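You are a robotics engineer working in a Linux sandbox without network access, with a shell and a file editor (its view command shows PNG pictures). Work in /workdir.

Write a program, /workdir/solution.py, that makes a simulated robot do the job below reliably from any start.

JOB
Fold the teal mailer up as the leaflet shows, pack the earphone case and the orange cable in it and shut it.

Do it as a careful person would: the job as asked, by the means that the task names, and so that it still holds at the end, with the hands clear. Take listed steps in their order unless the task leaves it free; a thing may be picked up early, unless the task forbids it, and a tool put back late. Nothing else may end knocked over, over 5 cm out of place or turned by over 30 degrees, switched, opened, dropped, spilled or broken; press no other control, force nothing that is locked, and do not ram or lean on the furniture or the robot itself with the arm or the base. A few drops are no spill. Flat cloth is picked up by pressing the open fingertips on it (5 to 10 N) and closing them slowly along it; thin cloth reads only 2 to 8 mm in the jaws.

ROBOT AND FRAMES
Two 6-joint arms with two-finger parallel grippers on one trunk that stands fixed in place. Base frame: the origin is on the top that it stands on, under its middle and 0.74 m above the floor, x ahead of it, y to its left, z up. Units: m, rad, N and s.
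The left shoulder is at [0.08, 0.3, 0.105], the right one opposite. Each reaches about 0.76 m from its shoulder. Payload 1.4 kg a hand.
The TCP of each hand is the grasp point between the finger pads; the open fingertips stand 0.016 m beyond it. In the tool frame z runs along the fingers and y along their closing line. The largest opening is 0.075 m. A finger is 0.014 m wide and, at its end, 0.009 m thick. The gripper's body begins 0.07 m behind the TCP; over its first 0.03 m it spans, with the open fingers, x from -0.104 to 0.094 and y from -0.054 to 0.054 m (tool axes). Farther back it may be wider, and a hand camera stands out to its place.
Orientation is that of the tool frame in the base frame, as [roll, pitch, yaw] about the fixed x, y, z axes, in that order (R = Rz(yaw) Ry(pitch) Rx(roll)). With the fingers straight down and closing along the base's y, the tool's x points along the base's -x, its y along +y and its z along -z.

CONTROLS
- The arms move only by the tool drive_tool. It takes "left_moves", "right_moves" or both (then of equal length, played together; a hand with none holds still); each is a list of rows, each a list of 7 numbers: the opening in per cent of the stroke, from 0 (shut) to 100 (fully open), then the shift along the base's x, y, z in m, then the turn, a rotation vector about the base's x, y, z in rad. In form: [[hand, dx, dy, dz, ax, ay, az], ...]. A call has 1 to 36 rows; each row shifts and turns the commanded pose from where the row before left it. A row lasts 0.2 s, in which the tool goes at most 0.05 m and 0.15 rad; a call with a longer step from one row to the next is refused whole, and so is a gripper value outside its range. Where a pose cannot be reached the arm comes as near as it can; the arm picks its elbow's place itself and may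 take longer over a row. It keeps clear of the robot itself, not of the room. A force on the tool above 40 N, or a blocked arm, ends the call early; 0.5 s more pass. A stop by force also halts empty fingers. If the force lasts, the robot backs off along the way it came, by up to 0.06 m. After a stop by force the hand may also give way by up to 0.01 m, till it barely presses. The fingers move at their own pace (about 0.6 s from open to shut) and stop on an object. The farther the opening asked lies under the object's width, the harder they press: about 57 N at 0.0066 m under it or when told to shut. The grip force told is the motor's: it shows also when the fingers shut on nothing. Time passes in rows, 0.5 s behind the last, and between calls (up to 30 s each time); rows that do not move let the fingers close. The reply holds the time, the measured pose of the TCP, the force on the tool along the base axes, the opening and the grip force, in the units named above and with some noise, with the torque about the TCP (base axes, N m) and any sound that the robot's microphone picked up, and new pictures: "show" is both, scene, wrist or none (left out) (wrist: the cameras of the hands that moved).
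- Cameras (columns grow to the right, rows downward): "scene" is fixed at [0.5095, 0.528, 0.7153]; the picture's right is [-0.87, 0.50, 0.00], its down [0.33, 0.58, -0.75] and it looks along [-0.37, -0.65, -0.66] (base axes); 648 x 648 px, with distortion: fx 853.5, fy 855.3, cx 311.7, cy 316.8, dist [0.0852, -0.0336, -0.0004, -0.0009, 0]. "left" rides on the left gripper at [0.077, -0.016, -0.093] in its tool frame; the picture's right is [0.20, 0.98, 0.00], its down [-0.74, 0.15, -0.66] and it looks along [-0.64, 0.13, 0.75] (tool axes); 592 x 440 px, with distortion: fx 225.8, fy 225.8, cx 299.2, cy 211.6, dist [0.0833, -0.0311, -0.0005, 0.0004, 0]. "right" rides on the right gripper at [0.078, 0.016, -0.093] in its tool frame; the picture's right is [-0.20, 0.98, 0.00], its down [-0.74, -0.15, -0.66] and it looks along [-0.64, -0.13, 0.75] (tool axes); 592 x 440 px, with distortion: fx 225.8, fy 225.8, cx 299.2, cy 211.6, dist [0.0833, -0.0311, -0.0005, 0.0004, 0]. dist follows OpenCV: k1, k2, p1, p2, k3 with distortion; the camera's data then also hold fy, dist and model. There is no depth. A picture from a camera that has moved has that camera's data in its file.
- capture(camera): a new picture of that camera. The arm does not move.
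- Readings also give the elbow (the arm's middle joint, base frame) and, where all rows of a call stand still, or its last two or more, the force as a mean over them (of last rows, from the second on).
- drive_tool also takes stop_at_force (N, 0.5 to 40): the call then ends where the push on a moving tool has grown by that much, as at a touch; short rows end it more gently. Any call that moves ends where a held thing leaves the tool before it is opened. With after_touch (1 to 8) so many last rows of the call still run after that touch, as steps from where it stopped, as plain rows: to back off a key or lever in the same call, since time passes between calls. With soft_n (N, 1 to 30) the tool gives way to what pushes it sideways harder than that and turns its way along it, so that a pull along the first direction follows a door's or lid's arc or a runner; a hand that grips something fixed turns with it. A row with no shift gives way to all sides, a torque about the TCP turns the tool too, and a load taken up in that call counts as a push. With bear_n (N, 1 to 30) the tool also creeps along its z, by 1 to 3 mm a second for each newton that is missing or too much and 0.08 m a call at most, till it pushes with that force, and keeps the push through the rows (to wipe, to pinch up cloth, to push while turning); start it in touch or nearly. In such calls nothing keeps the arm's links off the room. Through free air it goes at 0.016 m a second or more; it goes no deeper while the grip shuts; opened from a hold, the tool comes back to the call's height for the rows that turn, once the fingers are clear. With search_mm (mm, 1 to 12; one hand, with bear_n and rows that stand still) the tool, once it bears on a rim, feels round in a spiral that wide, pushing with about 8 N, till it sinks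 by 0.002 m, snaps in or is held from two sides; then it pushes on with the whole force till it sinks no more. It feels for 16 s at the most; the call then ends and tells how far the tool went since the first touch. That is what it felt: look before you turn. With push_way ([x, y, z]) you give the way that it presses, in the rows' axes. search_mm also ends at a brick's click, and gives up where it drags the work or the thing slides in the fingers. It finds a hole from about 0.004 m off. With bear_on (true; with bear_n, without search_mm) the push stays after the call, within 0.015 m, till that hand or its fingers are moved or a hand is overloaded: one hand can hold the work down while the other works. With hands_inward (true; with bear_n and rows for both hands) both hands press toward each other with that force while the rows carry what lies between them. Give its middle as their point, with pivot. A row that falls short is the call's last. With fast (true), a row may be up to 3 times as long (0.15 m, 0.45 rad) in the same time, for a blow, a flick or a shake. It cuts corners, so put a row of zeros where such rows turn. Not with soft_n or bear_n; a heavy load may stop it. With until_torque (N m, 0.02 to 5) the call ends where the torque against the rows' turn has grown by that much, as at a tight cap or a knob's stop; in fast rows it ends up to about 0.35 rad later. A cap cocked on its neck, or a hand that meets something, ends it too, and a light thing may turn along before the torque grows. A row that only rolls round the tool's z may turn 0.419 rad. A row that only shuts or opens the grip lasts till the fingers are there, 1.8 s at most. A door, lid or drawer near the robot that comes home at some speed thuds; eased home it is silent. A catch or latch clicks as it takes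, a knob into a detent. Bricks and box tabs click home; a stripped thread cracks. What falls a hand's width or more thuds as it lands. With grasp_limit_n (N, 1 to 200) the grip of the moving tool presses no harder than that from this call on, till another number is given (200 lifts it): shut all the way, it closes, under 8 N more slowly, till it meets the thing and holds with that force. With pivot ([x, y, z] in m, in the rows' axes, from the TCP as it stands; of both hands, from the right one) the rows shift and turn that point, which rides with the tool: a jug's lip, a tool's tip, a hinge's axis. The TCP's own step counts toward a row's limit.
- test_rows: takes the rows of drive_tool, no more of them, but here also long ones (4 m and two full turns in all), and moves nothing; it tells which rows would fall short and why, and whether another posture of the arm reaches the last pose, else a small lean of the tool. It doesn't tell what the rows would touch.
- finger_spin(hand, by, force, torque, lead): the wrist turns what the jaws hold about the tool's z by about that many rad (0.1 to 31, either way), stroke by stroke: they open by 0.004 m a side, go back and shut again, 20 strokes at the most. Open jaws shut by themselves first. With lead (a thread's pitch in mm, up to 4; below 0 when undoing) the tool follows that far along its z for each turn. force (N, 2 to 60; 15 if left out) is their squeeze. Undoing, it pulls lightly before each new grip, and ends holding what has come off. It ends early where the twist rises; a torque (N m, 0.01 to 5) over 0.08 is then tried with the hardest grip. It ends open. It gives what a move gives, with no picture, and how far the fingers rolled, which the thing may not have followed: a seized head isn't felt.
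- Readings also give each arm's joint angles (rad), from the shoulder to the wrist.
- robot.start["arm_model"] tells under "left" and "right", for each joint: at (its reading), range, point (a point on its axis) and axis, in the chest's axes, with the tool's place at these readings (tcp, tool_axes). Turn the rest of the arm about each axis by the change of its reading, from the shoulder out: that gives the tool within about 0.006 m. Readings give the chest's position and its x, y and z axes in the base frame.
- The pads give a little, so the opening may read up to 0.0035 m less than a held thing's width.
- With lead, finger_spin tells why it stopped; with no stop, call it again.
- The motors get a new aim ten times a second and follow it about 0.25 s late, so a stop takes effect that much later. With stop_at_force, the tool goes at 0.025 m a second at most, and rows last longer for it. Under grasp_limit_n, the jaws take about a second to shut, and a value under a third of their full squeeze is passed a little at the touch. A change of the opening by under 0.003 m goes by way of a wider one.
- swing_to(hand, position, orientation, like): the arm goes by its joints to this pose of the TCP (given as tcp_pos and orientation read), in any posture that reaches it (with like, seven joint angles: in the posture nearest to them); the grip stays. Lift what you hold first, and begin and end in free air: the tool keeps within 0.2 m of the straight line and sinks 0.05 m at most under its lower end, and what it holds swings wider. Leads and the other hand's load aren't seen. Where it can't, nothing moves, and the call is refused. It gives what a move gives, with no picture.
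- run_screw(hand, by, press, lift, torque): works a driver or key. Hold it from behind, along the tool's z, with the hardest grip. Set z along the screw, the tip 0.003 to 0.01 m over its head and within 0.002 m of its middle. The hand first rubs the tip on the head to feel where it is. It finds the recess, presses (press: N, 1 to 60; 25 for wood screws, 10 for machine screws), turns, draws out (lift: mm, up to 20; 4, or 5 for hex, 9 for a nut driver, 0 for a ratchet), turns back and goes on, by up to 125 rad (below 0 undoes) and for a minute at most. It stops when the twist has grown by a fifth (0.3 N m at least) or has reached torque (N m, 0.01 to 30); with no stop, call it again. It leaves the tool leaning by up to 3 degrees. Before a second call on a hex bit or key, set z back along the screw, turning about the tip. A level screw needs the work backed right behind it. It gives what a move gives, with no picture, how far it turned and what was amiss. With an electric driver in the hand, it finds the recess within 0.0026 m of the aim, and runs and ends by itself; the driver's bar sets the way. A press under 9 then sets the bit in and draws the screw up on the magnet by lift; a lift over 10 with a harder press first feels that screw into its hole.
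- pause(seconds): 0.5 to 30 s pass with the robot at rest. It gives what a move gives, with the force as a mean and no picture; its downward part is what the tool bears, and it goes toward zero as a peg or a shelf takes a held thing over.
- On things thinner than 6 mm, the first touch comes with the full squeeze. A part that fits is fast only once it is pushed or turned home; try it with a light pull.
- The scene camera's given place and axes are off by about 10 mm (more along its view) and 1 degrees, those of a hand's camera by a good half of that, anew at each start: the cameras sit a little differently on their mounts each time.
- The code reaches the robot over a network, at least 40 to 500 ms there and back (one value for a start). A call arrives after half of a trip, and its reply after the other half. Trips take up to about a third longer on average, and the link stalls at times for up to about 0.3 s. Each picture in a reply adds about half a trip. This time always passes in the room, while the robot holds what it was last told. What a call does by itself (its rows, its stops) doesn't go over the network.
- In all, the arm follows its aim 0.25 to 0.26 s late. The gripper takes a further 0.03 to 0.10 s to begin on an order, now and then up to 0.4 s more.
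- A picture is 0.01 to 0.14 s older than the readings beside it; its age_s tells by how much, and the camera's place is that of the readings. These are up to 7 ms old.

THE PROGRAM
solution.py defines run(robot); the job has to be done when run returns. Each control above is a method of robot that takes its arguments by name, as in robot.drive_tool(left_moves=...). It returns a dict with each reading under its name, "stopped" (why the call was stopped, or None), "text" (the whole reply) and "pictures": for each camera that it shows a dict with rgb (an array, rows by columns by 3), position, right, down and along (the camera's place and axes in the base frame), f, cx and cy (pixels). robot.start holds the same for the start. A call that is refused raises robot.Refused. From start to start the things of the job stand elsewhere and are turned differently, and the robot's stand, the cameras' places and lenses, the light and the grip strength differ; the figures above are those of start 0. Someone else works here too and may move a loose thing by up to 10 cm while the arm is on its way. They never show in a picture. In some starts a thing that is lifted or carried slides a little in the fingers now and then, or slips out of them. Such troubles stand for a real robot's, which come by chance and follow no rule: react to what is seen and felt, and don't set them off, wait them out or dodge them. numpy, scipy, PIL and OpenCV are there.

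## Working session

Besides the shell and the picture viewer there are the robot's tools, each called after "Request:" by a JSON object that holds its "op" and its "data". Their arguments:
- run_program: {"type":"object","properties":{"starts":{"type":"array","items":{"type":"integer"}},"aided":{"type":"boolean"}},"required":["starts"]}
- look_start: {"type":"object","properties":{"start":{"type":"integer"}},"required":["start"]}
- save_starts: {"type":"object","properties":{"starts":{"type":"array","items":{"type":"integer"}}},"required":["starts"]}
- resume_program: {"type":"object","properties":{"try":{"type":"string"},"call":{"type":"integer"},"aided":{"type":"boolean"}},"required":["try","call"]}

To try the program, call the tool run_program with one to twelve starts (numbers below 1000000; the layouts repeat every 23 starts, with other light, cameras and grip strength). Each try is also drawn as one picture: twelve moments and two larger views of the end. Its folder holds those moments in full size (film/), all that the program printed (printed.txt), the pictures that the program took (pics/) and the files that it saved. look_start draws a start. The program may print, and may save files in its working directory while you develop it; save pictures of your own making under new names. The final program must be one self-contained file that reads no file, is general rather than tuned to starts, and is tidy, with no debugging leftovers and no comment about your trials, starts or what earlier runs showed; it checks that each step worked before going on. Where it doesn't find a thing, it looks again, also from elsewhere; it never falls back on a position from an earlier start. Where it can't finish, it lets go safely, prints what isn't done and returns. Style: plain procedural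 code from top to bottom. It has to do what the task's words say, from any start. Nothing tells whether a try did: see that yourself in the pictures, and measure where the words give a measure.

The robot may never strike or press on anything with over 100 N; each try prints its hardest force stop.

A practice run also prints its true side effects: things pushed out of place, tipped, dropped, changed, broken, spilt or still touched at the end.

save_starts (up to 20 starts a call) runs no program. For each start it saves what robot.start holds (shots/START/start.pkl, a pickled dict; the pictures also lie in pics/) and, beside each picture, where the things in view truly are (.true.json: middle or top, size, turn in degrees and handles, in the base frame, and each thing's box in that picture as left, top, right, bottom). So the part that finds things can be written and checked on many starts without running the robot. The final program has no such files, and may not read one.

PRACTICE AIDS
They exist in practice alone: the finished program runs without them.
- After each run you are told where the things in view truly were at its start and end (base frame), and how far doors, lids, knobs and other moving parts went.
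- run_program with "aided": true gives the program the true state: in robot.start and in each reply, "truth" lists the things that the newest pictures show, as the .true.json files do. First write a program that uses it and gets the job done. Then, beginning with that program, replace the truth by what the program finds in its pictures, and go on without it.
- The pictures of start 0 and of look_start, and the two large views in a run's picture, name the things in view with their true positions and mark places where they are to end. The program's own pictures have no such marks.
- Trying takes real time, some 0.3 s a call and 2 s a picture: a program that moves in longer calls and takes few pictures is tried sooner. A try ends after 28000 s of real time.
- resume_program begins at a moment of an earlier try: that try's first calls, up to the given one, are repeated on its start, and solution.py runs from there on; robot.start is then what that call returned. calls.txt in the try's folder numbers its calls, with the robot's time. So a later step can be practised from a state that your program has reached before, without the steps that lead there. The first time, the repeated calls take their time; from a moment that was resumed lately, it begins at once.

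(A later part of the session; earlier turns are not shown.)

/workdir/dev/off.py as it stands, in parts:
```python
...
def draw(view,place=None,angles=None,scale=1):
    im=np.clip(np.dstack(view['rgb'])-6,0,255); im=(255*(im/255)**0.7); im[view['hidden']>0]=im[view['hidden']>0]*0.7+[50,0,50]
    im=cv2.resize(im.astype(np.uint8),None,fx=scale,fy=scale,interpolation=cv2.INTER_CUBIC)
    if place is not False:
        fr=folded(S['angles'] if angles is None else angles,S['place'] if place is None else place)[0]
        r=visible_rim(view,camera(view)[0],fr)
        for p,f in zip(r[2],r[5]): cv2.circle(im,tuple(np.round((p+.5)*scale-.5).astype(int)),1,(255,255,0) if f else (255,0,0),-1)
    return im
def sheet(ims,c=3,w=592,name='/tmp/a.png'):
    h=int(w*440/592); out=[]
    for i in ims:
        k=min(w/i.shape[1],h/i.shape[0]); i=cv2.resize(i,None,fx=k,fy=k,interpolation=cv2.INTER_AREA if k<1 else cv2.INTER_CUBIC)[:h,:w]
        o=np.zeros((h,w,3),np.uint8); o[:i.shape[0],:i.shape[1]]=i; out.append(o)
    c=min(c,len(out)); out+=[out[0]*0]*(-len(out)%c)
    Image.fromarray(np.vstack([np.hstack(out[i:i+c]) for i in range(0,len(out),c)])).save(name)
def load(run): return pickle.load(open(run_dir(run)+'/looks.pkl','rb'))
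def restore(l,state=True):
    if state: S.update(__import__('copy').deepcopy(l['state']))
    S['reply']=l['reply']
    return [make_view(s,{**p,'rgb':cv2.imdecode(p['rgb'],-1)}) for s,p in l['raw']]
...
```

```bash
cd /workdir; cat src/b_vision.py src/c_find.py src/e_close.py src/y_run.py
```

```text
# ---------------------------------------------------------------- pictures

def sample_blank():
    """A map of the flat blank (2 cells a mm), points along the panels' rims and points on them."""
    chart = np.full((840, 940), -1, np.int8)
    rim = []
    for k, (_, _, _, outline) in enumerate(PANELS.values()):
        corners = np.array(outline, float)
        cv2.fillPoly(chart, [np.round(16 * (corners[:, ::-1] + [235, 295])).astype(np.int32)], k, shift=3)
        sense = np.sign(cv2.contourArea(corners.astype(np.float32), True))
        for a, b in zip(corners, np.roll(corners, -1, 0)):
            length = np.linalg.norm(b - a)
            count = max(1, int(length / 4))
            outward = sense * np.array([b[1] - a[1], a[0] - b[0]]) / length
            rim += [(k, *(a + (b - a) * (i + 0.5) / count), 0, *outward, 0) for i in range(count)]
    cells = np.mgrid[10:840:28, 8:940:28].reshape(2, -1).T
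    cells = cells[chart[tuple(cells.T)] >= 0]
    rim = np.array(rim)
    return (chart, rim[:, 0].astype(int), rim[:, 1:4], rim[:, 4:],
            chart[tuple(cells.T)], np.c_[cells / 2 - [295, 235], np.full(len(cells), CARD / 2)])


CHART, RIM_PANEL, RIM, RIM_OUTWARD, SPOT_PANEL, SPOTS = sample_blank()
FOLLOWS = np.eye(len(KEYS), dtype=bool)          # [a, b]: panel a moves with the crease of b
for _child, _parent in enumerate(PARENTS[1:], 1):
    FOLLOWS[_child] |= FOLLOWS[_parent]
CUBE = np.array([(x, y, z) for x in (-1, 1) for y in (-1, 1) for z in (-1, 1)])


def make_view(s, picture):
    """A picture without its distortion, with colour maps and the readings that go with it."""
    lens = np.array([[picture['f'], 0, picture['cx']], [0, picture.get('fy', picture['f']), picture['cy']], [0, 0, 1]])
    rgb = cv2.undistort(picture['rgb'], lens, np.array(picture.get('dist', np.zeros(5)), float))
    red, green, blue = cv2.split(cv2.GaussianBlur(rgb.astype(np.float32), (0, 0), 0.7) + 6)
    axes = Rotation.from_matrix(np.c_[picture['right'], picture['down'], picture['along']]).as_matrix()
    view = dict(side=s, lens=lens, camera=frame(axes, 1000 * np.array(picture['position'])), rgb=(red, green, blue),
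                teal=np.log(green / red) - 2 * np.maximum(0, np.log(blue / green) - 0.15),
                joints={h: read_joints(h) for h in (1, -1)}, widths={h: read_width(h) for h in (1, -1)})
    view['hidden'] = robot_mask(view) | cv2.dilate(np.uint8(rgb.max(2) == 0), np.ones((7, 7)))
    return view


def take(*sides):
    """New views from these cameras, once the arms have come to rest."""
    wait(0.5)
    return [make_view(s, S['robot'].capture(camera=NAME[s])['pictures'][NAME[s]]) for s in sides]


def camera(view, errors=None, slack=0):
    """The camera's true frame, and how it moves with each joint's error and with those of its mount."""
    s = view['side']
    errors = S['errors'][s] if errors is None else errors
    pose = view['camera'] @ frame(Rotation.from_rotvec(np.radians(errors[9:])).as_matrix(), errors[6:9])
    twists = np.zeros((6, 6))
    if s:
        tips, twists, _ = forward(s, view['joints'][s] + np.radians(errors[:6] + slack))
        pose = tips @ np.linalg.inv(forward(s, view['joints'][s])[0]) @ pose
    axes = pose[:3, :3].T
    return pose, np.r_[np.radians(twists), np.c_[axes, 0 * axes], np.radians(np.c_[np.cross(pose[:3, 3], axes), axes])]


def project(view, pose, points):
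    """The pixels of points, and their depths."""
    seen = (points - pose[:3, 3]) @ pose[:3, :3] @ view['lens'].T
    return seen[..., :2] / np.maximum(seen[..., 2:], 1), seen[..., 2]


def pick(image, pixels, outside=0):
    """The image's values at these pixels."""
    flat = np.clip(pixels, -9, 9999).reshape(-1, pixels.shape[-2], 2).astype(np.float32)
    if not flat.size:
        return np.zeros(pixels.shape[:-1])
    values = cv2.remap(image, flat, None, cv2.INTER_LINEAR, borderMode=cv2.BORDER_CONSTANT, borderValue=outside)
    return values.reshape(pixels.shape[:-1])


def robot_mask(view):
    """Where the robot itself may stand in the picture."""
    finger = np.array([(7, 0, -1), (7, 4, -1), (-7, 0, -1), (-7, 4, -1), (8, 12, -28),
                       (10, 0, -84), (10, 20, -84), (-62, 0, -84), (-62, 20, -84)])
    solids = [CUBE * [42, 42, 40] + [0, 0, 40], CUBE * [20, 20, 400] + [0, 0, 400]]
    for s in (1, -1):
        tips, _, links = forward(s, view['joints'][s] + joint_errors(s))
        parts = [(finger + [0, view['widths'][s] / 2, 0]) * [1, side, 1] for side in (1, -1)]
        parts.append(CUBE * [36, 54, 20] + [-18, 0, -105])
        if s != view['side']:
            parts += [CUBE * [55, 20, 22] + [45, -16 * s, -125], CUBE * [32, 32, 45] + [0, 0, -140]]
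            hubs = carried(links, S['arm'][s]['points'])
            solids += [np.r_[a + 30 * CUBE, b + 30 * CUBE] for a, b in zip(hubs, hubs[1:])]
        solids += [carried(tips, part) for part in parts]
    mask, pose = np.zeros(view['teal'].shape, np.uint8), camera(view)[0]
    for solid in solids:
        pixels, depths = project(view, pose, solid)
        if (depths > 10).sum() > 2:
            cv2.fillConvexPoly(mask, cv2.convexHull(pixels[depths > 10].astype(np.int32)), 1)
    return cv2.dilate(mask, np.ones((11, 11)))


def first_hit(frames, eye, points):
    """How far along the way from the eye to each point the mailer is first met (1 is at the point)."""
    eyes = np.einsum('kji,kj->ki', frames[:, :3, :3], eye - frames[:, :3, 3])
    ways = (points - eye) @ frames[:, :3, :3]
    shares = (CARD * (eyes[:, 2:] > CARD / 2) - eyes[:, 2:]) / (ways[..., 2] + 1e-9)
    cells = 2 * (eyes[:, None, :2] + shares[..., None] * ways[..., :2] + [295, 235])
    cells = np.clip(np.round(cells), 0, np.array(CHART.shape) - 1).astype(int)
    met = (CHART[cells[..., 0], cells[..., 1]] == np.arange(len(frames))[:, None]) & (shares > 0)
    return np.where(met, shares, np.inf).min(0)


def visible_rim(view, pose, frames):
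    """The rim points in sight: panel, place, pixel, the picture's outward direction there,
    pixels a mm along the rim, and whether no card lies behind."""
    eye, parts = pose[:3, 3], frames[RIM_PANEL]
    upper = np.einsum('kj,kj->k', frames[:, :3, 2], eye - frames[:, :3, 3]) > CARD / 2
    points = carried(parts, RIM + np.outer(upper[RIM_PANEL], CARD * Z))
    outward = np.einsum('nij,nj->ni', parts[:, :3, :3], RIM_OUTWARD)
    along = np.cross(parts[:, :3, 2], outward)
    pixels, depths = project(view, pose, points)
    across = (project(view, pose, points + along)[0] - pixels)[:, ::-1] * [1, -1]
    scale = np.linalg.norm(across, axis=1) + 1e-9
    spread = ((project(view, pose, points + outward)[0] - pixels) * across).sum(1) / scale
    i = np.flatnonzero((depths > 25) & (np.abs(spread) > 0.08) & (pick(view['hidden'], pixels, 1) == 0))
    hits = first_hit(frames, eye, points[i] - outward[i])
    i = i[(hits > 0.99) & np.isfinite(hits)]
    aside = np.cross(points[i] - eye, along[i])
    aside *= (np.sign((aside * outward[i]).sum(1)) / np.linalg.norm(aside, axis=1))[:, None]
    free = np.isinf(first_hit(frames, eye, points[i] + aside * np.maximum(2, 3 * depths[i, None] / view['lens'][0, 0])))
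    return RIM_PANEL[i], points[i], pixels[i], across[i] * (np.sign(spread) / scale)[i, None], scale[i], free


def find_edges(view, pixels, across, reach):
    """How many pixels beyond each rim point the teal ends, and whether it does within reach."""
    offsets = np.arange(-reach - 3, reach + 4.)
    lines = pixels[:, None] + offsets[:, None] * across[:, None]
    teal = pick(view['teal'], lines) > 0.4
    level = pick(view['rgb'][1] - view['rgb'][0], lines)
    fall = level[:, :-2] - level[:, 2:]
    ends = teal[:, :-6] & ~teal[:, 6:] & (pick(view['hidden'], lines, 1)[:, 3:-3] == 0)
    score = ends * np.clip(fall[:, 2:-2] / np.maximum(level[:, :-6] + 8, 8), 0, 1) * (1 - np.abs(offsets[3:-3]) / (2 * reach))
    best, n = score.argmax(1), np.arange(len(pixels))
    before, peak, after = fall[n, best + 1], fall[n, best + 2], fall[n, best + 3]
    fine = np.clip((before - after) / np.minimum(2 * (before - 2 * peak + after), -1e-3), -1, 1)
    return offsets[best + 3] + fine, score[n, best] > 0.1


def fit(views, doubt, reaches=(18, 12, 8, 5, 4, 4), learn=False):
    """Bring the mailer's place and creases to where the views show them; doubt is by how many
    degrees each crease may be off. With learn, the errors of joints and mounts are kept too.
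    Returns the share of the mailer's outline that is found where it should be."""
    n, sides = 3 + len(KEYS), list(NAME)
    prior = np.r_[S['place'], S['angles'], *S['errors'].values(), np.zeros(6 * len(views))]
    weights = np.diag(np.r_[30, 30, 10, np.maximum(doubt, 0.01), np.ones(36), np.full(6 * len(views), 0.2)] ** -2.)
    weights[n:n + 36, n:n + 36] = S['certainty']
    x = prior.copy()
    for reach in reaches:
        frames, hinges = folded(x[3:n], x[:3])
        whole = np.array([[1, 0, 0, 0, 0, 0], [0, 1, 0, 0, 0, 0], np.radians([x[1], -x[0], 0, 0, 0, 1])])
        slopes, misses, trusts, expected = [], [], [], 1e-9
        for k, view in enumerate(views):
            own, play = n + 12 * sides.index(view['side']), n + 36 + 6 * k
            pose, twists = camera(view, x[own:own + 12], x[play:play + 6])
            panel, points, pixels, across, scale, free = visible_rim(view, pose, frames)
            miss, found = find_edges(view, pixels, across, reach)
            pull = np.stack([((project(view, pose, points + 0.1 * e)[0] - pixels) * across).sum(1) / 0.1 for e in (X, Y, Z)], 1)
            wrench = np.c_[pull, np.cross(points, pull)]
            slope = np.zeros((len(points), len(x)))
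            slope[:, :3] = wrench @ whole.T
            slope[:, 3:n] = np.radians(wrench @ hinges.T) * FOLLOWS[panel]
            slope[:, own:own + 12] = -wrench @ twists.T
            slope[:, play:play + 6] = slope[:, own:own + 6]
            trust, used = np.minimum(1, scale / 1.5), found & free
            slopes.append(slope[used]), misses.append(miss[used]), trusts.append(trust[used])
            expected += trust[free].sum()
        slope, miss, trust = np.concatenate(slopes), np.concatenate(misses), np.concatenate(trusts)
        change, spread = np.zeros(len(x)), max(reach / 5, 0.8)
        for _ in range(6):
            weight = trust / (1 + ((miss - slope @ change) / spread) ** 2) / (2 * spread) ** 2
            certainty = slope.T @ (slope * weight[:, None]) + weights
            change = np.linalg.solve(certainty, slope.T @ (weight * miss) + weights @ (prior - x))
        x += change
    unsure = np.linalg.inv(certainty)
    S.update(place=x[:3], angles=x[3:n], unsure=np.sqrt(np.diag(unsure))[:n])
    if learn:
        S['errors'] = dict(zip(sides, x[n:n + 36].reshape(3, 12)))
        S['certainty'] = np.linalg.inv(unsure[n:n + 36, n:n + 36])
    return trust[np.abs(miss - slope @ change) < 1.5].sum() / expected


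def evidence(view):
    """1 where the picture is teal, 0 where the robot may hide the mailer, -1 elsewhere."""
    return cv2.GaussianBlur(np.where(view['teal'] > 0.4, 1, view['hidden'] - 1.).astype(np.float32), (0, 0), 3)


def search(views, centre, spans, steps):
    """Put the mailer at that place of a grid where it covers the most teal."""
    spots = carried(folded(S['angles'])[0][SPOT_PANEL], SPOTS)
    xs, ys, yaws = (c + np.arange(-span, span + 1, step) for c, span, step in zip(centre, spans, steps))
    shifts = np.array([(x, y, 0) for x in xs for y in ys])
    scores = np.zeros((len(yaws), len(shifts)))
    for view in views:
        pose, teal = camera(view)[0], evidence(view)
        for i, yaw in enumerate(yaws):
            scores[i] += pick(teal, project(view, pose, shifts[:, None] + spots @ turn(Z, yaw).T)[0]).sum(1)
    i, j = np.unravel_index(scores.argmax(), scores.shape)
    S['place'] = np.array([*shifts[j, :2], yaws[i]], float)


def forget_errors():
    """Start from joints that read true and cameras that sit as told, neither of which is sure."""
    hand = [2.5] * 6 + [3, 3, 5, 0.6, 0.6, 0.6]
    S['errors'] = {s: np.zeros(12) for s in NAME}
    S['certainty'] = np.diag(np.array(hand + hand + [1] * 6 + [10, 10, 20, 1, 1, 1]) ** -2.)


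def look(**expected):
    """Look at the mailer from where the hands are. The creases named have been worked on and
    should stand at about these angles."""
    S['views'] = take(1, -1, 0)
    S['expected'] = expected


def angle(name, s=1):
    return S['angles'][index(name, s)]


# ---------------------------------------------------------------- the table and the loose things

TABLE = np.moveaxis(np.mgrid[-60:480:2., -700:600:2.], 0, -1)
SIZES = {'earphone case': (62, 46, 20), 'orange cable': (102, 29, 19)}


def from_above(view, image, z, outside=0):
    """The image as a map of the level plane at height z."""
    pixels, depths = project(view, camera(view)[0], np.dstack([TABLE, np.full(TABLE.shape[:2], z)]))
    return np.where(depths > 20, pick(image.astype(np.float32), pixels, outside), outside)


def table_edge(views):
    """The x at which the table's pale top meets the red strip along its front."""
    places = []
    for view in views:
        red, green, blue = view['rgb']
        strip = from_above(view, (red > 1.55 * green) & (view['hidden'] == 0), 0) > 0.5
        top = from_above(view, (np.abs(np.log(red / green)) < 0.25) & (green > 70) & (view['hidden'] == 0), 0) > 0.5
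        meets = top[:-12] & top[3:-9] & ~strip[5:-7] & strip[6:-6] & strip[9:-3] & (np.abs(TABLE[6:-6, :, 1]) < 300)
        places += list(TABLE[6:-6][meets][:, 0] - 1)
    places = [x for x in places if x > 220]
    if len(places) < 30:
        raise Trouble("the table's front edge is not in sight")
    return np.median(places)


def spot(thing, views):
    """(x, y, yaw, share in sight) of the thing in the view that shows most of it, or None."""
    length, width, height = SIZES[thing]
    best = None
    for view in views:
        red, green, blue = view['rgb']
        warm, yellow = np.log(red / green), np.log(green / blue)
        if thing == 'earphone case':
            coloured = (yellow < -0.22) & (warm > 0.02) & (warm - yellow > 0.42)
        else:
            coloured = (warm > 0.33) & (yellow > 0.45) & (yellow > 0.7 * warm)
        layers = [cv2.morphologyEx(np.uint8(from_above(view, coloured, z) > 0.5), cv2.MORPH_CLOSE, np.ones((6, 6)))
                  for z in (0.3 * height, 0.75 * height)]
        ground = cv2.morphologyEx(layers[0] & layers[1] & (TABLE[..., 0] < S['edge']), cv2.MORPH_OPEN, np.ones((3, 3)))
        count, labels = cv2.connectedComponents(ground)
        for label in range(1, count):
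            cells = TABLE[labels == label]
            (x, y), (a, b), yaw = cv2.minAreaRect(cells.astype(np.float32))
            a, b, yaw = (a, b, yaw) if a > b else (b, a, yaw + 90)
            share = 4 * len(cells) / (length * width)
            worth = min(share, 0.7) - 0.1 * (view['side'] == 0) - np.hypot(*(view['camera'][:2, 3] - (x, y))) / 5000
            if share > 0.1 and a < 1.4 * length and b < width + 22 and (best is None or worth > best[0]):
                best = worth, np.array([x, y, yaw, share])


# ---------------------------------------------------------------- packing

def pack(thing, u, v, pitch):
    """Lay the thing on the mailer's bottom, its length along v."""
    s = 1 if find(thing)[1] > S['place'][1] else -1
    move(goal(s, (270, 300 * s, 130), lean(90 * s, 5, -70 * s), OPEN))
    _, rotation = pick_up(thing, s, [(0, -50 * s)])
    width = read_width(s) + 8

    def inside(share, z, width=0):
        return at(s, (4 + share * (u - 4), v, z), turn(Y, share * pitch) @ lean(90, 0, -90), width)

    move(at(s, (0, 260, 70), lean(90, 0, -80)), at(s, (4, 190, 90), lean(90, 0, -90)), inside(0.2, 90), speed=30)
    move(inside(0.5, 50), inside(0.85, 28), slow(inside(1, 7), 8), speed=15)
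    move(lasting(inside(1, 7, width), 4), inside(0.85, 30, width), inside(0.5, 50, width), inside(0.2, 90, width),
         speed=15, grasp_limit_n=200)
    S['views'] = take(s)
    spot(thing, S['views'])
    move(watch(s))
    look()


# ---------------------------------------------------------------- the lid

def sideways(s, point, width, pad=0, roll=0, tilt=61, toward=90, push=(0, 0, 0)):
    """The hand comes from the side with its jaws along u."""
    return at(s, point, turn(Y, roll) @ lean(toward, tilt, toward - 180), width, pad, push)


def on_lid(up, v, off=-1.5, lid=0):
    return on('lid', -119.2 - up, v, off, back=88, lid=lid)[0]


def crease(moment, degrees, arm):
    """The force that bends a fresh crease, which yields at this moment (N m)."""
    return 1000 * moment * np.interp(degrees, (-5, 12, 45, 90, 150), (0, 0.9, 1, 1.2, 1.5)) / arm


def lid_grip(s, push=(0, 0, 0), width=0, v=62, up=42):
    return sideways(s, on_lid(up, v), width, push=push)


def wing_grip(s, push=(0, 0, 0), width=0):
    return sideways(s, on_lid(32, 58, -3), width, tilt=70, push=push)


def grip_lid(s):
    move(lid_grip(s, width=OPEN, v=165, up=75), slow(lid_grip(s, width=OPEN), 20),
         *shutting(lambda width: lid_grip(s, width=width)))


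def release_lid(s):
    move(*[lid_grip(s, width=width) for width in (8, 16, 26, 40)], lid_grip(s, width=40, v=165, up=75))


def fold_wing(s, hold):
    """Fold the wing onto the lid and pinch it there, while the other hand holds the lid."""
    def fold(degrees, arm=38, up=52, off=3, load=1):
        point, way = on('wing', -119.2 - up, 82 + arm, off, back=88, wing=degrees)
        push = way * crease(0.09, degrees, arm) * load
        width = OPEN if degrees < 100 else min(OPEN, point[0] - on_lid(up, 0, 0)[0] + (150 - degrees) * 0.6)
        pad = width / 2 + np.interp(degrees, (70, 110), (9, 0))
        return (sideways(s, point + (6 * push[0] - 1.5 * push[1]) * X, width, pad, 0, np.interp(degrees, (75, 135), (61, 70)), push=push)
                | hold(-s, push * [-1, 1, 0]))

    move(sideways(s, (-85, 170, 125), OPEN, 46), fold(-20, off=10))
    move(fold(0), fold(12), fold(30), speed=10)
    for step in (fold(50), fold(70), fold(90), fold(110, 36, 48), fold(130, 33, 42, load=0.4)):
        move(step, speed=10)
    move(*[wing_grip(s, width=width) | hold(-s) for width in (24, 16, 11, 7, 4, 0, 0)], speed=12)


def release_wing(s):
    def behind(width, v, up=32):
        return sideways(s, on_lid(up, v, 0), width, 2 - width / 2, 0, np.interp(v, (60, 110), (70, 60)))

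    move(behind(12, 58), behind(25, 60), behind(40, 65), behind(52, 78), behind(55, 105, 45), behind(55, 160, 75), speed=20)


def corner(s, lid, force, off=0, tuck=112):
    """The jaws span the corner between the lid and its tuck flap."""
    front = on('tuck', -260.1, 5, off, back=88, lid=lid, tuck=tuck)[0]
    behind, way = on('lid', -198.1, 5, back=88, lid=lid)
    span = front - behind
    width = min(OPEN, np.linalg.norm(span) + 4)
    push = -force * turn(Y, 88 + lid - 180)[:, 0] + np.interp(lid, (0, 12, 70), (0, 0.9, 1.2)) * way
    return sideways(s, front, width, width / 2, np.degrees(np.arctan2(-span[2], span[0])), push=push)


def fold_tuck(s):
    def fold(degrees, roll, arm=38, width=OPEN):
        point, way = on('tuck', -229.1 - arm, 5, np.interp(degrees, (0, 50), (5, -2)), back=88, tuck=degrees)
        push = way * crease(0.14, degrees, arm)
        pad = width / 2 + np.interp(degrees, (50, 110), (9, 0))
        return sideways(s, point + (3 * push[0] - push[2]) * X, width, pad, roll, push=push) | wing_grip(-s, push * [-1, 0, 0])

    move(sideways(s, (-90, 150, 190), OPEN, 46, -10), sideways(s, (-90, 5, 210), OPEN, 46, -10))
    move(fold(0, -10), fold(12, -10), fold(30, -10), speed=10)
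    move(fold(50, -15), fold(70, -20), speed=10)
    move(fold(90, -25), fold(108, -28, 36, 66), speed=10)
    move(lasting(corner(s, 0, 5.5, -2) | wing_grip(-s), 4))


def shut_lid(s):
    """Swing the lid down with the tuck flap held in, while the other hand braces the back wall."""
    def brace(u, v=22, z=36, force=0):
        return sideways(-s, (u, v, z), 0, tilt=52, toward=118, push=(force, 0, 0))

    def press(lid, width, roll, force):
        return sideways(s, on_lid(80, 5, 3, lid), width, -width / 2 - 2, roll, push=(0, 0, -force))

    move(*[corner(s, lid, 5.5) for lid in (12, 24, 34)], speed=12)
    move(sideways(-s, (-80, 140, 70), 0, tilt=55, toward=100), brace(-88, z=38), slow(brace(-74), 8))
    for lid in (46, 56, 64, 72):
        move(corner(s, lid, 6) | brace(-72, force=np.interp(lid, (40, 70), (0.5, 2.5))), speed=12)
    move(lasting(press(73, 50, 25, 2) | brace(-72), 4))
    move(lasting(press(76, 60, 10, 2), 3), lasting(press(82, 70, 0, 3), 3))
    move(press(92, 70, 0, 7), speed=8)
    wait(8)
    move(slow(sideways(s, (20, 5, 75), 70, -39) | brace(-85, 25, 45), 10),
         sideways(s, (20, 12, 150), 70, -39, tilt=50) | brace(-85, 150, 100))
    move(both(watch))
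    look(lid=92, tuck=88)


def fold_wings():
    grip_lid(-1)
    look()
    fold_wing(1, lid_grip)
    release_lid(-1)
    fold_wing(-1, wing_grip)
    release_wing(1)
    look(wing=90)


def close_lid():
    fold_tuck(1)
    release_wing(-1)
    look()
    shut_lid(1)


# ---------------------------------------------------------------- the job

STAGES = [('find', find_blank), ('park', park_case), ('edge', bring_to_edge), ('back', raise_back), ('front', raise_front), ('setback', set_back),
          ('earsL', lambda: fold_ears(1)), ('earsR', lambda: fold_ears(-1)),
          ('sideL', lambda: raise_side(1)), ('latchL', lambda: latch_side(1)), ('sideR', lambda: raise_side(-1)), ('latchR', lambda: latch_side(-1)), ('centre', centre),
          ('case', lambda: pack('earphone case', 13, 32, -2)), ('cable', lambda: pack('orange cable', -26, 14, 13)),
          ('wings', fold_wings), ('shut', close_lid)]
```

```bash
cd /workdir; cat dev/mk.py dev/shim.py dev/pr.sh dev/ed.py dev/off.py dev/sheet.py; ls runs | tail -30; ls runs/077_start16
```

```text
#!/usr/bin/env python3
"""mk.py [truth] [last=stage] [from=run:stage] [skip=a,b]"""
import sys,glob,pickle,base64,zlib
A=dict((a.split('=')+[1])[:2] for a in sys.argv[1:])
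src=''.join(open(f).read() for f in sorted(glob.glob('/workdir/src/[a-y]_*.py')))+open('/workdir/dev/truth.py').read()+open('/workdir/dev/shim.py').read()
res=None
if 'from' in A:
    r,st=A['from'].split(':'); blobs=[]
    for d in sum((sorted(glob.glob(f'/workdir/runs/{x}*')) for x in r.split(',')),[]):
        s=pickle.load(open(d+'/snaps.pkl','rb'))
        if st in s: blobs.append(s[st]); print(d.split('/')[-1],s[st][2],end='; ')
    res=base64.b64encode(zlib.compress(pickle.dumps(blobs))).decode()
src+=f"\nTRUTH={'truth' in A}\nLAST={A.get('last')!r}\nSKIP={A.get('skip','').split(',')!r}\nPICS={A.get('pics','').split(',')!r}\nRESUME={res!r}\n"
compile(src,'solution.py','exec'); open('/workdir/solution.py','w').write(src); print('built',src.count('\n'))

# ======== development shim ========
import sys, pickle, copy, base64, traceback, time, zlib
np.set_printoptions(precision=1, suppress=True, linewidth=200)
DEV = dict(n=0, truth=None, looks=[], snaps={}, shift=None, log=[])
def _state(): return copy.deepcopy({k: v for k, v in S.items() if k not in ('robot', 'views', 'reply')})
class Spy:
    def __init__(o, r): o.r = r; o.start = r.start; o.Refused = r.Refused
    def __getattr__(o, name):
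        def f(**k):
            out = getattr(o.r, name)(**k); DEV['n'] += 1
            if out.get('truth'): DEV['truth'] = out['truth']
            if out.get('stopped'): print('   STOP', out['stopped'][:110])
            if name != 'test_rows':
                for l in out['text'].split('\n'):
                    if 'out of reach' in l: print('   REACH', l[:5], l.split('can:')[1][:130])
            if out.get('heard'): print('   HEARD', out['heard'])
            return out
        return f
def _true():
    if not DEV['truth']: return None, np.full(len(KEYS), np.nan), {}
    p, a, by = true_state(DEV['truth'])
    if p is not None and DEV['shift'] is not None:
        p = np.r_[carried(DEV['shift'][0], np.r_[p[:2], 0])[:2], p[2] + DEV['shift'][1]]
    return p, a, by
def _where():
    f = sys._getframe(2)
    return f'{f.f_code.co_name}:{f.f_lineno - f.f_code.co_firstlineno}'
def _I(x): return ','.join(str(int(round(k))) for k in x)
def _report(tag, hands):
    p, a, by = _true(); inv = np.linalg.inv(mailer_frame(S['place'] if p is None else p)); t = ''
    for s in hands:
        tips = fingertips(s); e = inv[:3, :3] @ (tips[:3, 3] - S['goal'][s][0][:3, 3])
        t += f" {NAME[s][0]}({_I(carried(inv, tips[:3, 3]))}) e({_I(e)}) w{read_width(s):.0f}"
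    m = by.get('teal mailer', {})
    if 'latch' in tag and hands: t += ' g%.0f sum%.1f' % (S['reply'][NAME[hands[0]] + '_grasp_force'], sum(a[index(k, hands[0])] for k in ('outer', 'top', 'inner')))
    print(f"[{DEV['n']}] {tag}{t} |", '' if p is None else _I(p), 'tilt%d' % m['tilt'] if m.get('tilt') else '', _changed(a))
def _changed(a):
    last = DEV.setdefault('shown', np.zeros(len(KEYS))); new = np.abs(a - last) >= 1.5; last[new] = a[new]
    return ' '.join(f'{n}={x:.0f}' for n, x, k in sorted(zip(SHORT, a, new)) if k)
_move, _look, _calibrate, _spot = move, look, calibrate, spot
def move(*steps, **k):
    tag = _where()
    try: _move(*steps, **k)
    finally: _report(tag, [s for s in (1, -1) if any(s in w for w in steps)])
    if tag in PICS:
        keep = S['heard']; take(1, -1, 0); DEV['log'][-1]['tag'] = 'pic ' + tag; S['heard'] = keep
def _keep(views): return [{k: (np.clip(np.dstack(x) - 6, 0, 255).astype(np.uint8) if k == 'rgb' else x) for k, x in v.items() if k not in ('teal', 'hidden')} for v in views]
_take = take
def take(*sides):
    wait(0.5); out = []; DEV['raw'] = []
    for s in sides:
        pic = S['robot'].capture(camera=NAME[s])['pictures'][NAME[s]]; out.append(make_view(s, pic))
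        DEV['raw'].append((s, {**pic, 'rgb': cv2.imencode('.png', pic['rgb'])[1]}))
    DEV['log'].append(dict(n=DEV['n'], raw=DEV['raw'], reply={k: v for k, v in S['reply'].items() if k not in ('pictures', 'truth')}, state=_state(), true=_true(), tag=_where()))
    return out
def look(*args, **k):
    tag = _where(); i = len(DEV['log']); t0 = time.process_time()
    out = _look(*args, **k)
    DEV['log'][i].update(look=(args, k), tag=tag)
    p, a, by = _true()
    if p is None: print(f"[{DEV['n']}] LOOK {tag}", _I(S['place']), show_angles(S['angles']), out); return out
    if TRUTH:
        S['place'] = p; S['angles'] = np.where(np.isnan(a), S['angles'], a)
        print(f"[{DEV['n']}] LOOK {tag}", _I(p), show_angles(S['angles']))
    else:
        print(f"[{DEV['n']}] LOOK {tag}", _I(p), show_angles(a), '|| off', S['place'] - p, show_angles(S['angles'] - a, 4), out, '%.1fs' % (time.process_time() - t0))
    return out
def calibrate(*a):
    try: _calibrate(*a)
    finally:
        DEV['shift'] = None; p = _true()[0]
        if p is not None: DEV['shift'] = (mailer_frame(S['place']) @ np.linalg.inv(mailer_frame(p)), S['place'][2] - p[2])
        print('CAL', S['place'], p, 'edge', S.get('edge'), S['errors'][1][:6], S['errors'][-1][:6], S['errors'][0][6:])
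def spot(thing, views):
    out = _spot(thing, views); t = _true()[2].get(thing)
    print('   SPOT', thing, out, t and (_I(carried(DEV['shift'][0], np.array(t['centre']) * 1000)), round(t['yaw'] + DEV['shift'][1])))
    return out
def run(robot):
    spy = Spy(robot); DEV['truth'] = robot.start.get('truth'); first = done = 0
    if RESUME:
        blobs = pickle.loads(zlib.decompress(base64.b64decode(RESUME)))
        name, st, n, shift, _ = min(blobs, key=lambda b: abs(b[4] - robot.start['t']) + np.abs(b[1]['joints0'] - np.array(robot.start.get('left_joint angles'))).sum())
        S.update(st); S.update(robot=spy, reply=robot.start, views=[]); DEV.update(n=n, shift=shift); first = [x[0] for x in STAGES].index(name)
    else: begin(spy)
    try:
        for name, stage in STAGES[first:]:
            if name in SKIP: continue
            DEV['snaps'][name] = (name, _state() | {'joints0': np.array(S['reply']['left_joint angles'])}, DEV['n'], DEV['shift'], S['reply']['t'])
            if done: break
            print('==', name, DEV['n'])
            stage()
            done = name == LAST
    except Exception: print('FAILED', traceback.format_exc()[-500:])
    pickle.dump(DEV['log'], open('looks.pkl', 'wb')); pickle.dump(DEV['snaps'], open('snaps.pkl', 'wb'))
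    print(' ' * 3000)
#!/bin/bash
d=$(ls -d /workdir/runs/${1}* | sort -V | tail -1); echo $d; grep -v '^ *$' $d/printed.txt | cut -c1-${W:-220}
"""exec me; then f('d'); rep(a,b); saved at once"""
import glob
def f(x):
    global P,T
    P=x if '/' in x else glob.glob(f'/workdir/src/{x}_*.py')[0]; T=open(P).read()
def rep(a,b,n=1):
    global T
    assert T.count(a)>=1,('missing',a)
    assert n is None or T.count(a)==n,('count',T.count(a),a)
    T=T.replace(a,b); open(P,'w').write(T)
def between(a,b,new):
    global T
    i=T.index(a); j=T.index(b,i+1) if b else len(T); T=T[:i]+new+T[j:]; open(P,'w').write(T)
"""offline helpers for the new program"""
import sys,pickle,glob,json,time,os,numpy as np,cv2
from PIL import Image
np.set_printoptions(precision=1,suppress=True,linewidth=200)
exec(''.join(open(f).read() for f in sorted(glob.glob('/workdir/src/[a-y]_*.py'))))
exec(open('/workdir/dev/truth.py').read())
class Bot: pass
def run_dir(r): return sorted(glob.glob(f'/workdir/runs/{r}*'))[-1]
def start_from(st):
    b=Bot(); b.start=st; begin(b); forget_errors(); S['angles']=np.zeros(len(KEYS))
def draw(view,place=None,angles=None,scale=1):
    im=np.clip(np.dstack(view['rgb'])-6,0,255); im=(255*(im/255)**0.7); im[view['hidden']>0]=im[view['hidden']>0]*0.7+[50,0,50]
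    im=cv2.resize(im.astype(np.uint8),None,fx=scale,fy=scale,interpolation=cv2.INTER_CUBIC)
    if place is not False:
        fr=folded(S['angles'] if angles is None else angles,S['place'] if place is None else place)[0]
        r=visible_rim(view,camera(view)[0],fr)
        for p,f in zip(r[2],r[5]): cv2.circle(im,tuple(np.round((p+.5)*scale-.5).astype(int)),1,(255,255,0) if f else (255,0,0),-1)
    return im
def sheet(ims,c=3,w=592,name='/tmp/a.png'):
    h=int(w*440/592); out=[]
    for i in ims:
        k=min(w/i.shape[1],h/i.shape[0]); i=cv2.resize(i,None,fx=k,fy=k,interpolation=cv2.INTER_AREA if k<1 else cv2.INTER_CUBIC)[:h,:w]
        o=np.zeros((h,w,3),np.uint8); o[:i.shape[0],:i.shape[1]]=i; out.append(o)
    c=min(c,len(out)); out+=[out[0]*0]*(-len(out)%c)
    Image.fromarray(np.vstack([np.hstack(out[i:i+c]) for i in range(0,len(out),c)])).save(name)
def load(run): return pickle.load(open(run_dir(run)+'/looks.pkl','rb'))
def restore(l,state=True):
    if state: S.update(__import__('copy').deepcopy(l['state']))
    S['reply']=l['reply']
    return [make_view(s,{**p,'rgb':cv2.imdecode(p['rgb'],-1)}) for s,p in l['raw']]
def rectify(view,T,u,v,k=6,z=3):
    g=np.moveaxis(np.mgrid[u[0]:u[1]:1/k,v[0]:v[1]:1/k],0,-1); P=carried(T,np.dstack([g,np.full(g.shape[:2],z)]))
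    px=project(view,camera(view)[0],P)[0]
    return (255*(np.clip(np.dstack([pick(c,px) for c in view['rgb']])-6,0,255)/255)**0.6).astype(np.uint8)
#!/usr/bin/env python3
"""sheet.py [run] pattern... -> /tmp/a.png ; env S=scale C=cols CROP=l,t,r,b"""
import sys,glob,os
from PIL import Image,ImageDraw
runs=sorted(glob.glob('/workdir/runs/*'),key=lambda p:int(os.path.basename(p).split('_')[0]))
a=sys.argv[1:]
run=runs[-1]
if a and a[0].startswith('@'): run=[r for r in runs if os.path.basename(r).startswith(a[0][1:])][-1]; a=a[1:]
fs=[]
for p in a: fs+=sorted(glob.glob(f'{run}/pics/{p}.png')) or sorted(glob.glob(f'{run}/{p}.png'))
s=float(os.environ.get('S',1)); c=int(os.environ.get('C',3))
ims=[Image.open(f).convert('RGB') for f in fs]
if 'CROP' in os.environ: ims=[i.crop(tuple(map(int,os.environ['CROP'].split(',')))) if ('scene' in f or 'film' in f or 'ALL' in os.environ) else i for i,f in zip(ims,fs)]
ims=[i.resize((int(i.width*s),int(i.height*s)),Image.LANCZOS) for i in ims]
if 'FLIP' in os.environ: ims=[i.rotate(180) if ('left' in f or 'right' in f) else i for i,f in zip(ims,fs)]
w=max(i.width for i in ims);h=max(i.height for i in ims); c=min(c,len(ims))
W=Image.new('RGB',(w*c,h*((len(ims)+c-1)//c)))
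for k,(i,f) in enumerate(zip(ims,fs)):
    ImageDraw.Draw(i).text((3,3),os.path.basename(f)[:-4],fill=(255,255,0)); W.paste(i,(k%c*w,k//c*h))
W.save('/tmp/a.png'); print(run,len(fs),W.size)
063_start16
064_start16
065_start16
066_start16
067_start16
068_start16
069_start16
070_start16
071_start16
072_start16
073_start12
073_start16
073_start20
073_start3
074_start16
074_start4
074_start9
075_start16
075_start4
075_start9
076_start12
076_start16
076_start20
076_start3
076_start4
076_start9
077_start16
077_start20
077_start3
077_start9
calls.txt
film
film.png
looks.pkl
pics
printed.txt
snaps.pkl
solution.py
```

```bash
cd /workdir; for s in 16 9 3 20; do echo "#### $s"; grep -v '^ *$' runs/077_start$s/printed.txt | awk '/== sideL/{p=1} p' | grep -E "latch|HEARD|STOP|REACH|==|FAILED" | cut -c1-200; done; cat dev/truth.py
```

```text
#### 16
== sideL 142
== latchL 164
[165] latch_side:8 l(-1,76,43) e(7,0,-5) w49 g1 sum203.9 | 302,17,16  Cl=96 EFl=91 Il=17
[166] latch_side:9 l(-4,80,32) e(7,-3,-7) w35 g0 sum231.5 | 305,16,17  Cl=98 EBl=95 Il=43
[171] latch_side:10 l(-6,86,30) e(9,-6,-4) w24 g3 sum247.3 | 307,15,16  B=89 EBl=93 Il=58 L=-3
[172] latch_side:11 l(-3,93,32) e(10,-16,-4) w8 g49 sum270.0 | 307,4,15  B=87 Cl=70 EBl=90 Il=110 L=-1
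   HEARD click, click
[177] latch_side:13 l(-1,91,29) e(13,-18,-7) w9 g16 sum270.1 | 307,5,15  Cl=80 EFl=90 Il=100
[178] latch_side:16 l(-4,93,33) e(7,-11,-2) w9 g16 sum270.7 | 302,8,14 tilt1 
[179] latch_side:19 l(4,99,75) e(-1,0,-3) w38 g0 sum268.9 | 303,7,14  
[180] latch_side:22 l(18,178,126) e(-1,-1,1) w75 g0 sum268.9 | 303,7,14  
[184] LOOK latch_side:23 303,7,14 B=87 Cl=81 EBl=101 EBr=97 EFl=90 EFr=93 F=85 Il=99 Ol=90 Wr=12
[185] latch_side:24 l(5,86,63) e(5,-1,-3) w0 g44 sum270.0 | 303,7,14  Cl=94 Il=86
[186] latch_side:25 l(6,86,62) e(6,-1,-4) w0 g44 sum270.0 | 303,7,14  
[187] latch_side:26 l(20,165,127) e(0,0,2) w75 g0 sum268.8 | 303,7,14  
[191] LOOK latch_side:27 303,7,14 B=87 Cl=94 EBl=101 EBr=97 EFl=90 EFr=93 F=85 Il=86 Ol=90 Wr=12
== sideR 191
== latchR 213
[214] latch_side:8 r(4,-73,45) e(12,0,-3) w49 g0 sum201.2 | 296,-15,-14  Cr=93 EBr=96 Ir=18
   STOP stopped in row 4 (right hand): the held thing left the tool; the commanded pose is now the measured one
[216] latch_side:9 r(5,-79,44) e(13,8,5) w35 g0 sum215.8 | 299,-8,-17  Cr=95 EBr=91 EFr=91 Ir=32
   STOP stopped in row 4 (right hand): the held thing left the tool; the commanded pose is now the measured one
[222] latch_side:10 r(7,-84,42) e(13,14,8) w24 g0 sum235.0 | 297,-4,-16  EBr=89 Ir=50
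[223] latch_side:11 r(8,-87,42) e(14,21,7) w14 g58 sum253.1 | 299,-2,-16  Cr=88 EBr=93 Ir=74
[228] latch_side:13 r(8,-88,40) e(14,19,5) w14 g16 sum252.9 | 299,-2,-16  
[229] latch_side:13 r(7,-88,40) e(14,20,5) w15 g13 sum252.9 | 299,-2,-16  Cr=90
[230] latch_side:13 r(8,-88,39) e(15,20,4) w15 g8 sum252.3 | 299,-2,-16  Cr=92 EBr=90 Ir=71
[231] latch_side:13 r(8,-88,39) e(14,19,3) w15 g9 sum252.3 | 299,-2,-16  
[232] latch_side:16 r(6,-89,42) e(13,19,6) w15 g9 sum252.3 | 299,-2,-16  
[233] latch_side:19 r(13,-96,76) e(1,-2,-10) w38 g0 sum161.2 | 296,-2,-11  Cr=60 EBr=88 EFr=89 Ir=43 Or=58
[234] latch_side:22 r(17,-182,119) e(3,-1,-6) w75 g0 sum148.9 | 296,-2,-11  Cr=56 Ir=41 Or=52
[238] LOOK latch_side:23 296,-2,-11 B=86 Cl=93 Cr=56 EBl=90 EBr=88 EFl=90 EFr=89 F=86 Il=86 Ir=41 Ol=90 Or=52 Wr=14
[239] latch_side:24 r(3,-89,63) e(3,-2,-3) w0 g41 sum172.2 | 296,-2,-11  Cr=66 Ir=50 Or=55
[240] latch_side:25 r(4,-89,62) e(4,-2,-4) w0 g41 sum172.7 | 296,-2,-11  Cr=64 Ir=53
[241] latch_side:26 r(20,-166,118) e(3,-1,-7) w75 g0 sum148.9 | 296,-2,-10  Cr=56 Ir=41 Or=52
[245] LOOK latch_side:27 296,-2,-10 B=86 Cl=93 Cr=56 EBl=90 EBr=89 EFl=90 EFr=89 F=86 Il=86 Ir=41 Ol=90 Or=52 Wr=14
== centre 245
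#### 9
== sideL 140
== latchL 162
[163] latch_side:8 l(4,76,46) e(11,1,-2) w48 g0 sum200.3 | 296,20,13  B=91 Cl=91 EFl=97 Il=19
[164] latch_side:9 l(4,78,44) e(12,-5,6) w36 g3 sum211.8 | 298,18,15  Cl=99 EFl=95 F=87 Il=23
   STOP stopped in row 4 (left hand): the held thing left the tool; the commanded pose is now the measured one
[170] latch_side:10 l(6,88,42) e(12,-8,8) w24 g0 sum244.7 | 297,12,15  Il=56 L=-1
[171] latch_side:11 l(5,88,42) e(14,-16,7) w14 g51 sum251.9 | 298,12,14  Cl=91 Il=70
[176] latch_side:13 l(6,88,40) e(15,-15,5) w15 g16 sum251.7 | 298,12,14  EBl=93 EFl=92
[177] latch_side:13 l(6,87,41) e(15,-16,5) w15 g11 sum251.6 | 298,12,14  Cl=93
[178] latch_side:13 l(7,88,40) e(15,-15,4) w16 g7 sum251.3 | 298,12,14  Il=67
[179] latch_side:13 l(7,88,40) e(15,-15,4) w16 g8 sum251.3 | 298,12,14  
[180] latch_side:16 l(4,89,42) e(12,-15,7) w16 g8 sum251.2 | 298,12,14  
[181] latch_side:19 l(13,96,78) e(1,2,-9) w38 g0 sum158.9 | 295,12,11  Cl=61 EBl=89 EFl=88 Il=41 Ol=57
[182] latch_side:22 l(21,177,119) e(4,1,-6) w74 g0 sum147.4 | 295,12,11  Cl=57 Il=38 Ol=52
[186] LOOK latch_side:23 295,12,11 B=89 Cl=57 EBl=89 EBr=100 EFl=88 EFr=92 F=87 Il=38 Ol=52 Wr=9
[187] latch_side:24 l(4,90,62) e(4,2,-4) w0 g39 sum170.9 | 295,11,11  B=89 Cl=69 Il=48 Ol=54
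[188] latch_side:25 l(4,90,60) e(4,2,-6) w0 g39 sum171.5 | 295,11,11  Cl=67 EFl=90 Il=50
[189] latch_side:26 l(18,168,119) e(2,2,-6) w75 g0 sum147.4 | 296,11,10  Cl=57 Il=38 Ol=52
[193] LOOK latch_side:27 296,11,10 B=89 Cl=57 EBl=89 EBr=100 EFl=92 EFr=92 F=87 Il=38 Ol=52 Wr=9
== sideR 193
== latchR 215
[216] latch_side:8 r(1,-75,45) e(9,-1,-3) w48 g0 sum201.1 | 323,-20,-11  Cr=88 Ir=22 Or=90
[217] latch_side:9 r(2,-76,43) e(13,8,5) w36 g2 sum213.9 | 329,-18,-15  Cr=96 EBr=95 Ir=27
   STOP stopped in row 4 (right hand): the held thing left the tool; the commanded pose is now the measured one
[223] latch_side:10 r(4,-84,41) e(12,11,7) w24 g0 sum233.9 | 326,-13,-13  EBr=90 Ir=48 Or=89
[224] latch_side:11 r(5,-87,42) e(12,16,7) w14 g51 sum251.2 | 327,-12,-14  Cr=94 EBr=93 Ir=67 Or=90
[229] latch_side:13 r(6,-87,39) e(13,16,3) w15 g16 sum251.0 | 327,-12,-14  
[230] latch_side:13 r(6,-87,39) e(13,16,3) w15 g12 sum250.9 | 327,-12,-14  
[231] latch_side:13 r(6,-87,38) e(13,16,3) w15 g7 sum250.6 | 327,-12,-14  Cr=96 EBr=91 Ir=65
[232] latch_side:13 r(6,-87,38) e(13,16,3) w15 g7 sum250.6 | 327,-12,-14  
[233] latch_side:16 r(4,-88,43) e(11,15,7) w16 g8 sum250.5 | 327,-12,-14  
[234] latch_side:19 r(12,-96,79) e(2,-2,-9) w37 g0 sum158.9 | 326,-11,-11  Cr=61 EBr=88 Ir=39 Ol=42 Or=59
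[235] latch_side:22 r(23,-177,118) e(2,-1,-7) w75 g0 sum144.6 | 326,-11,-11  Cr=56 Ir=37 Or=52
[239] LOOK latch_side:23 326,-11,-11 B=86 Cl=46 Cr=56 EBl=90 EBr=88 EFl=93 EFr=89 F=90 Il=30 Ir=37 Ol=42 Or=52 Wr=9
[240] latch_side:24 r(5,-91,60) e(5,-3,-6) w0 g39 sum170.7 | 326,-10,-11  Cr=71 EFr=89 Ir=45 Or=54
[241] latch_side:25 r(6,-91,59) e(6,-3,-7) w0 g39 sum171.1 | 326,-10,-11  Cr=70 Ir=47
[242] latch_side:26 r(18,-167,117) e(2,-1,-8) w75 g0 sum144.8 | 327,-10,-10  Cr=56 Ir=37 Or=52
[246] LOOK latch_side:27 327,-10,-10 B=87 Cl=46 Cr=56 EBl=90 EBr=90 EFl=93 EFr=89 F=90 Il=30 Ir=37 Ol=42 Or=52 Wr=9
== centre 246
#### 3
== sideL 140
== latchL 162
[163] latch_side:8 l(-3,73,39) e(6,-1,-9) w48 g1 sum208.3 | 297,20,15  Cl=96 Il=22
[164] latch_side:9 l(-6,79,31) e(8,-4,-7) w35 g0 sum231.8 | 301,18,16  B=89 Cl=98 EBl=94 EFl=92 Il=44
[169] latch_side:10 l(-6,84,30) e(8,-9,-4) w24 g0 sum247.6 | 301,16,16  Il=58 L=-2
[170] latch_side:11 l(-6,92,32) e(10,-16,-4) w8 g56 sum270.1 | 300,7,13 tilt1 Cl=72 EBl=90 Il=108 L=-0
   HEARD click, click
[175] latch_side:13 l(-4,91,28) e(12,-17,-7) w9 g17 sum270.1 | 300,7,13  Cl=81 EFl=90 Il=100
[176] latch_side:16 l(-5,91,33) e(5,-12,-3) w9 g17 sum270.6 | 293,11,13 tilt1 
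[177] latch_side:19 l(3,99,75) e(-1,-1,-3) w38 g0 sum268.8 | 293,7,12  
[178] latch_side:22 l(16,179,125) e(-2,-1,0) w75 g0 sum268.8 | 293,7,12  
[182] LOOK latch_side:23 293,7,12 B=88 Cl=81 EBl=101 EBr=101 EFl=90 EFr=95 F=85 Il=98 Ol=90 Wr=14
[183] latch_side:24 l(2,85,63) e(2,-2,-3) w0 g29 sum270.5 | 293,7,12  Cl=90 Il=90
[184] latch_side:25 l(3,85,62) e(3,-2,-4) w0 g29 sum270.6 | 293,7,12  Cl=94 Il=86
[185] latch_side:26 l(18,163,125) e(-2,-2,0) w75 g0 sum268.8 | 293,7,12  
[189] LOOK latch_side:27 293,7,12 B=88 Cl=93 EBl=101 EBr=101 EFl=90 EFr=95 F=85 Il=86 Ol=90 Wr=14
== sideR 189
== latchR 211
[212] latch_side:8 r(3,-76,47) e(6,0,-1) w49 g0 sum199.5 | 290,-8,-18  Cr=84 EFr=98 Ir=25
[213] latch_side:9 r(-3,-82,32) e(5,5,-7) w35 g0 sum232.5 | 298,-5,-21  Cr=93 EBr=93 EFr=93 Ir=50
[218] latch_side:10 r(-2,-88,30) e(7,9,-4) w24 g1 sum248.9 | 299,-3,-20  EBr=91 EFr=91 Ir=65
[219] latch_side:11 r(-1,-94,31) e(8,16,-5) w9 g36 sum270.2 | 298,4,-18  Cr=70 EFr=90 Ir=111
[224] latch_side:13 r(0,-93,29) e(9,17,-7) w9 g36 sum270.1 | 298,4,-18  Cl=93
[225] latch_side:13 r(0,-93,29) e(9,17,-7) w9 g36 sum270.1 | 298,4,-18  
[226] latch_side:13 r(0,-93,29) e(9,17,-7) w9 g36 sum270.1 | 298,4,-18  
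[227] latch_side:13 r(0,-93,29) e(9,17,-7) w9 g36 sum270.1 | 298,4,-18  
[228] latch_side:16 r(-1,-94,33) e(4,12,-2) w9 g36 sum270.4 | 293,1,-18 tilt1 
[229] latch_side:19 r(1,-106,76) e(-2,0,-2) w38 g0 sum167.4 | 299,7,-17  Cr=52 EBr=89 EFr=87 Ir=64 Or=52
[230] latch_side:22 r(30,-177,125) e(-3,1,0) w75 g0 sum166.9 | 294,2,-20  Wr=61
[234] LOOK latch_side:23 294,2,-20 B=85 Cl=93 Cr=52 EBl=90 EBr=89 EFl=89 EFr=87 F=85 Il=86 Ir=64 Ol=90 Or=51 Wr=61
[235] latch_side:24 r(1,-82,63) e(1,5,-3) w0 g41 sum173.7 | 294,2,-20  Cr=49 EBr=94 EFr=96 Ir=70 Or=55
[236] latch_side:25 r(2,-81,61) e(2,6,-5) w0 g41 sum175.7 | 294,2,-20  Cr=44 EBr=97 EFr=99 Ir=75 Or=57
[237] latch_side:26 r(35,-140,126) e(-2,-1,1) w75 g0 sum164.9 | 292,-20,-29  Cr=48 EFr=96 Ir=66 Or=51 Wr=58
[241] LOOK latch_side:27 292,-20,-29 B=85 Cl=93 Cr=48 EBl=90 EBr=98 EFl=90 EFr=96 F=85 Il=86 Ir=66 Ol=90 Or=51 Wr=58
== centre 241
#### 20
== sideL 140
== latchL 162
[163] latch_side:8 l(0,76,42) e(7,-2,-6) w48 g1 sum205.5 | 303,15,18  Cl=95 EFl=91 Il=20
[164] latch_side:9 l(-4,79,31) e(9,-4,-8) w35 g0 sum232.4 | 305,16,18  B=89 Cl=97 EBl=95 Il=45
[169] latch_side:10 l(-3,84,30) e(9,-8,-4) w25 g4 sum247.7 | 305,14,17  B=87 EBl=93 Il=59
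   STOP stopped in row 2 (left hand): the force on the tool passed its limit at 40 N (the readings are from after the 
[170] latch_side:11 l(-5,89,35) e(0,0,0) w9 g23 sum268.9 | 303,2,14  Cl=69 EBl=90 Il=110
FAILED                                       ~~~~~~~~~~^^^
  File "solution.py", line 964, in latch_side

TRUE_KEYS={'front wall':('front',0),'back wall':('back',0),'lid':('lid',0),'tuck flap':('tuck',0)}
for _a,_s in (('right',1),('left',-1)):
    TRUE_KEYS.update({f'{_a} front ear':('front ear',_s),f'{_a} back ear':('back ear',_s),f'{_a} outer wall':('outer',_s),f'{_a} wall top':('top',_s),f'{_a} inner wall':('inner',_s),f'{_a} lid wing':('wing',_s)})
SHORT=[{'bottom':'_','front':'F','back':'B','lid':'L','tuck':'T','front ear':'EF','back ear':'EB','outer':'O','top':'C','inner':'I','wing':'W'}[n]+{0:'',1:'l',-1:'r'}[s] for n,s in KEYS]
def true_state(things):
    things=things['things'] if isinstance(things,dict) else things
    by={t['name']:t for t in things}; m=by.get('teal mailer'); ang=np.full(len(KEYS),np.nan); ang[0]=0
    part={TRUE_KEYS[n[12:]]:t for n,t in by.items() if n[12:] in TRUE_KEYS}
    for k,t in part.items(): ang[KEYS.index(k)]=t['now']
    if not m: return None,ang,by
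    for w,sg in (('front',1),('back',-1)):
        for s in (1,-1):
            if (w,0) not in part and (w+' ear',s) in part:
                a=turn(Z,90-m['yaw'])@part[w+' ear',s]['axis']; a=a*np.sign(a[2]+1e-9); x=np.degrees(np.arctan2(a[2],a[0]*sg)); ang[index(w)]=0 if a[2]==0 else x
    return np.array([m['centre'][0]*1000,m['centre'][1]*1000,(m['yaw']-90.+180)%360-180]),ang,by
def show_angles(a,least=1.5): return ' '.join(f'{n}={x:.0f}' for n,x in sorted(zip(SHORT,a)) if abs(x)>=least)
```

```bash
cd /workdir; cat > /tmp/v.py <<'E'
exec(open('/workdir/dev/off.py').read())
ims=[]
for run in ('077_start9','077_start3'):
    L=[l for l in load(run) if l['tag']=='pic latch_side:9'][0]
    vs=restore(L)
    for v in vs: ims.append(draw(v,False))
sheet(ims,3,640)
E
python3 /tmp/v.py
```

```text
(no output)
```

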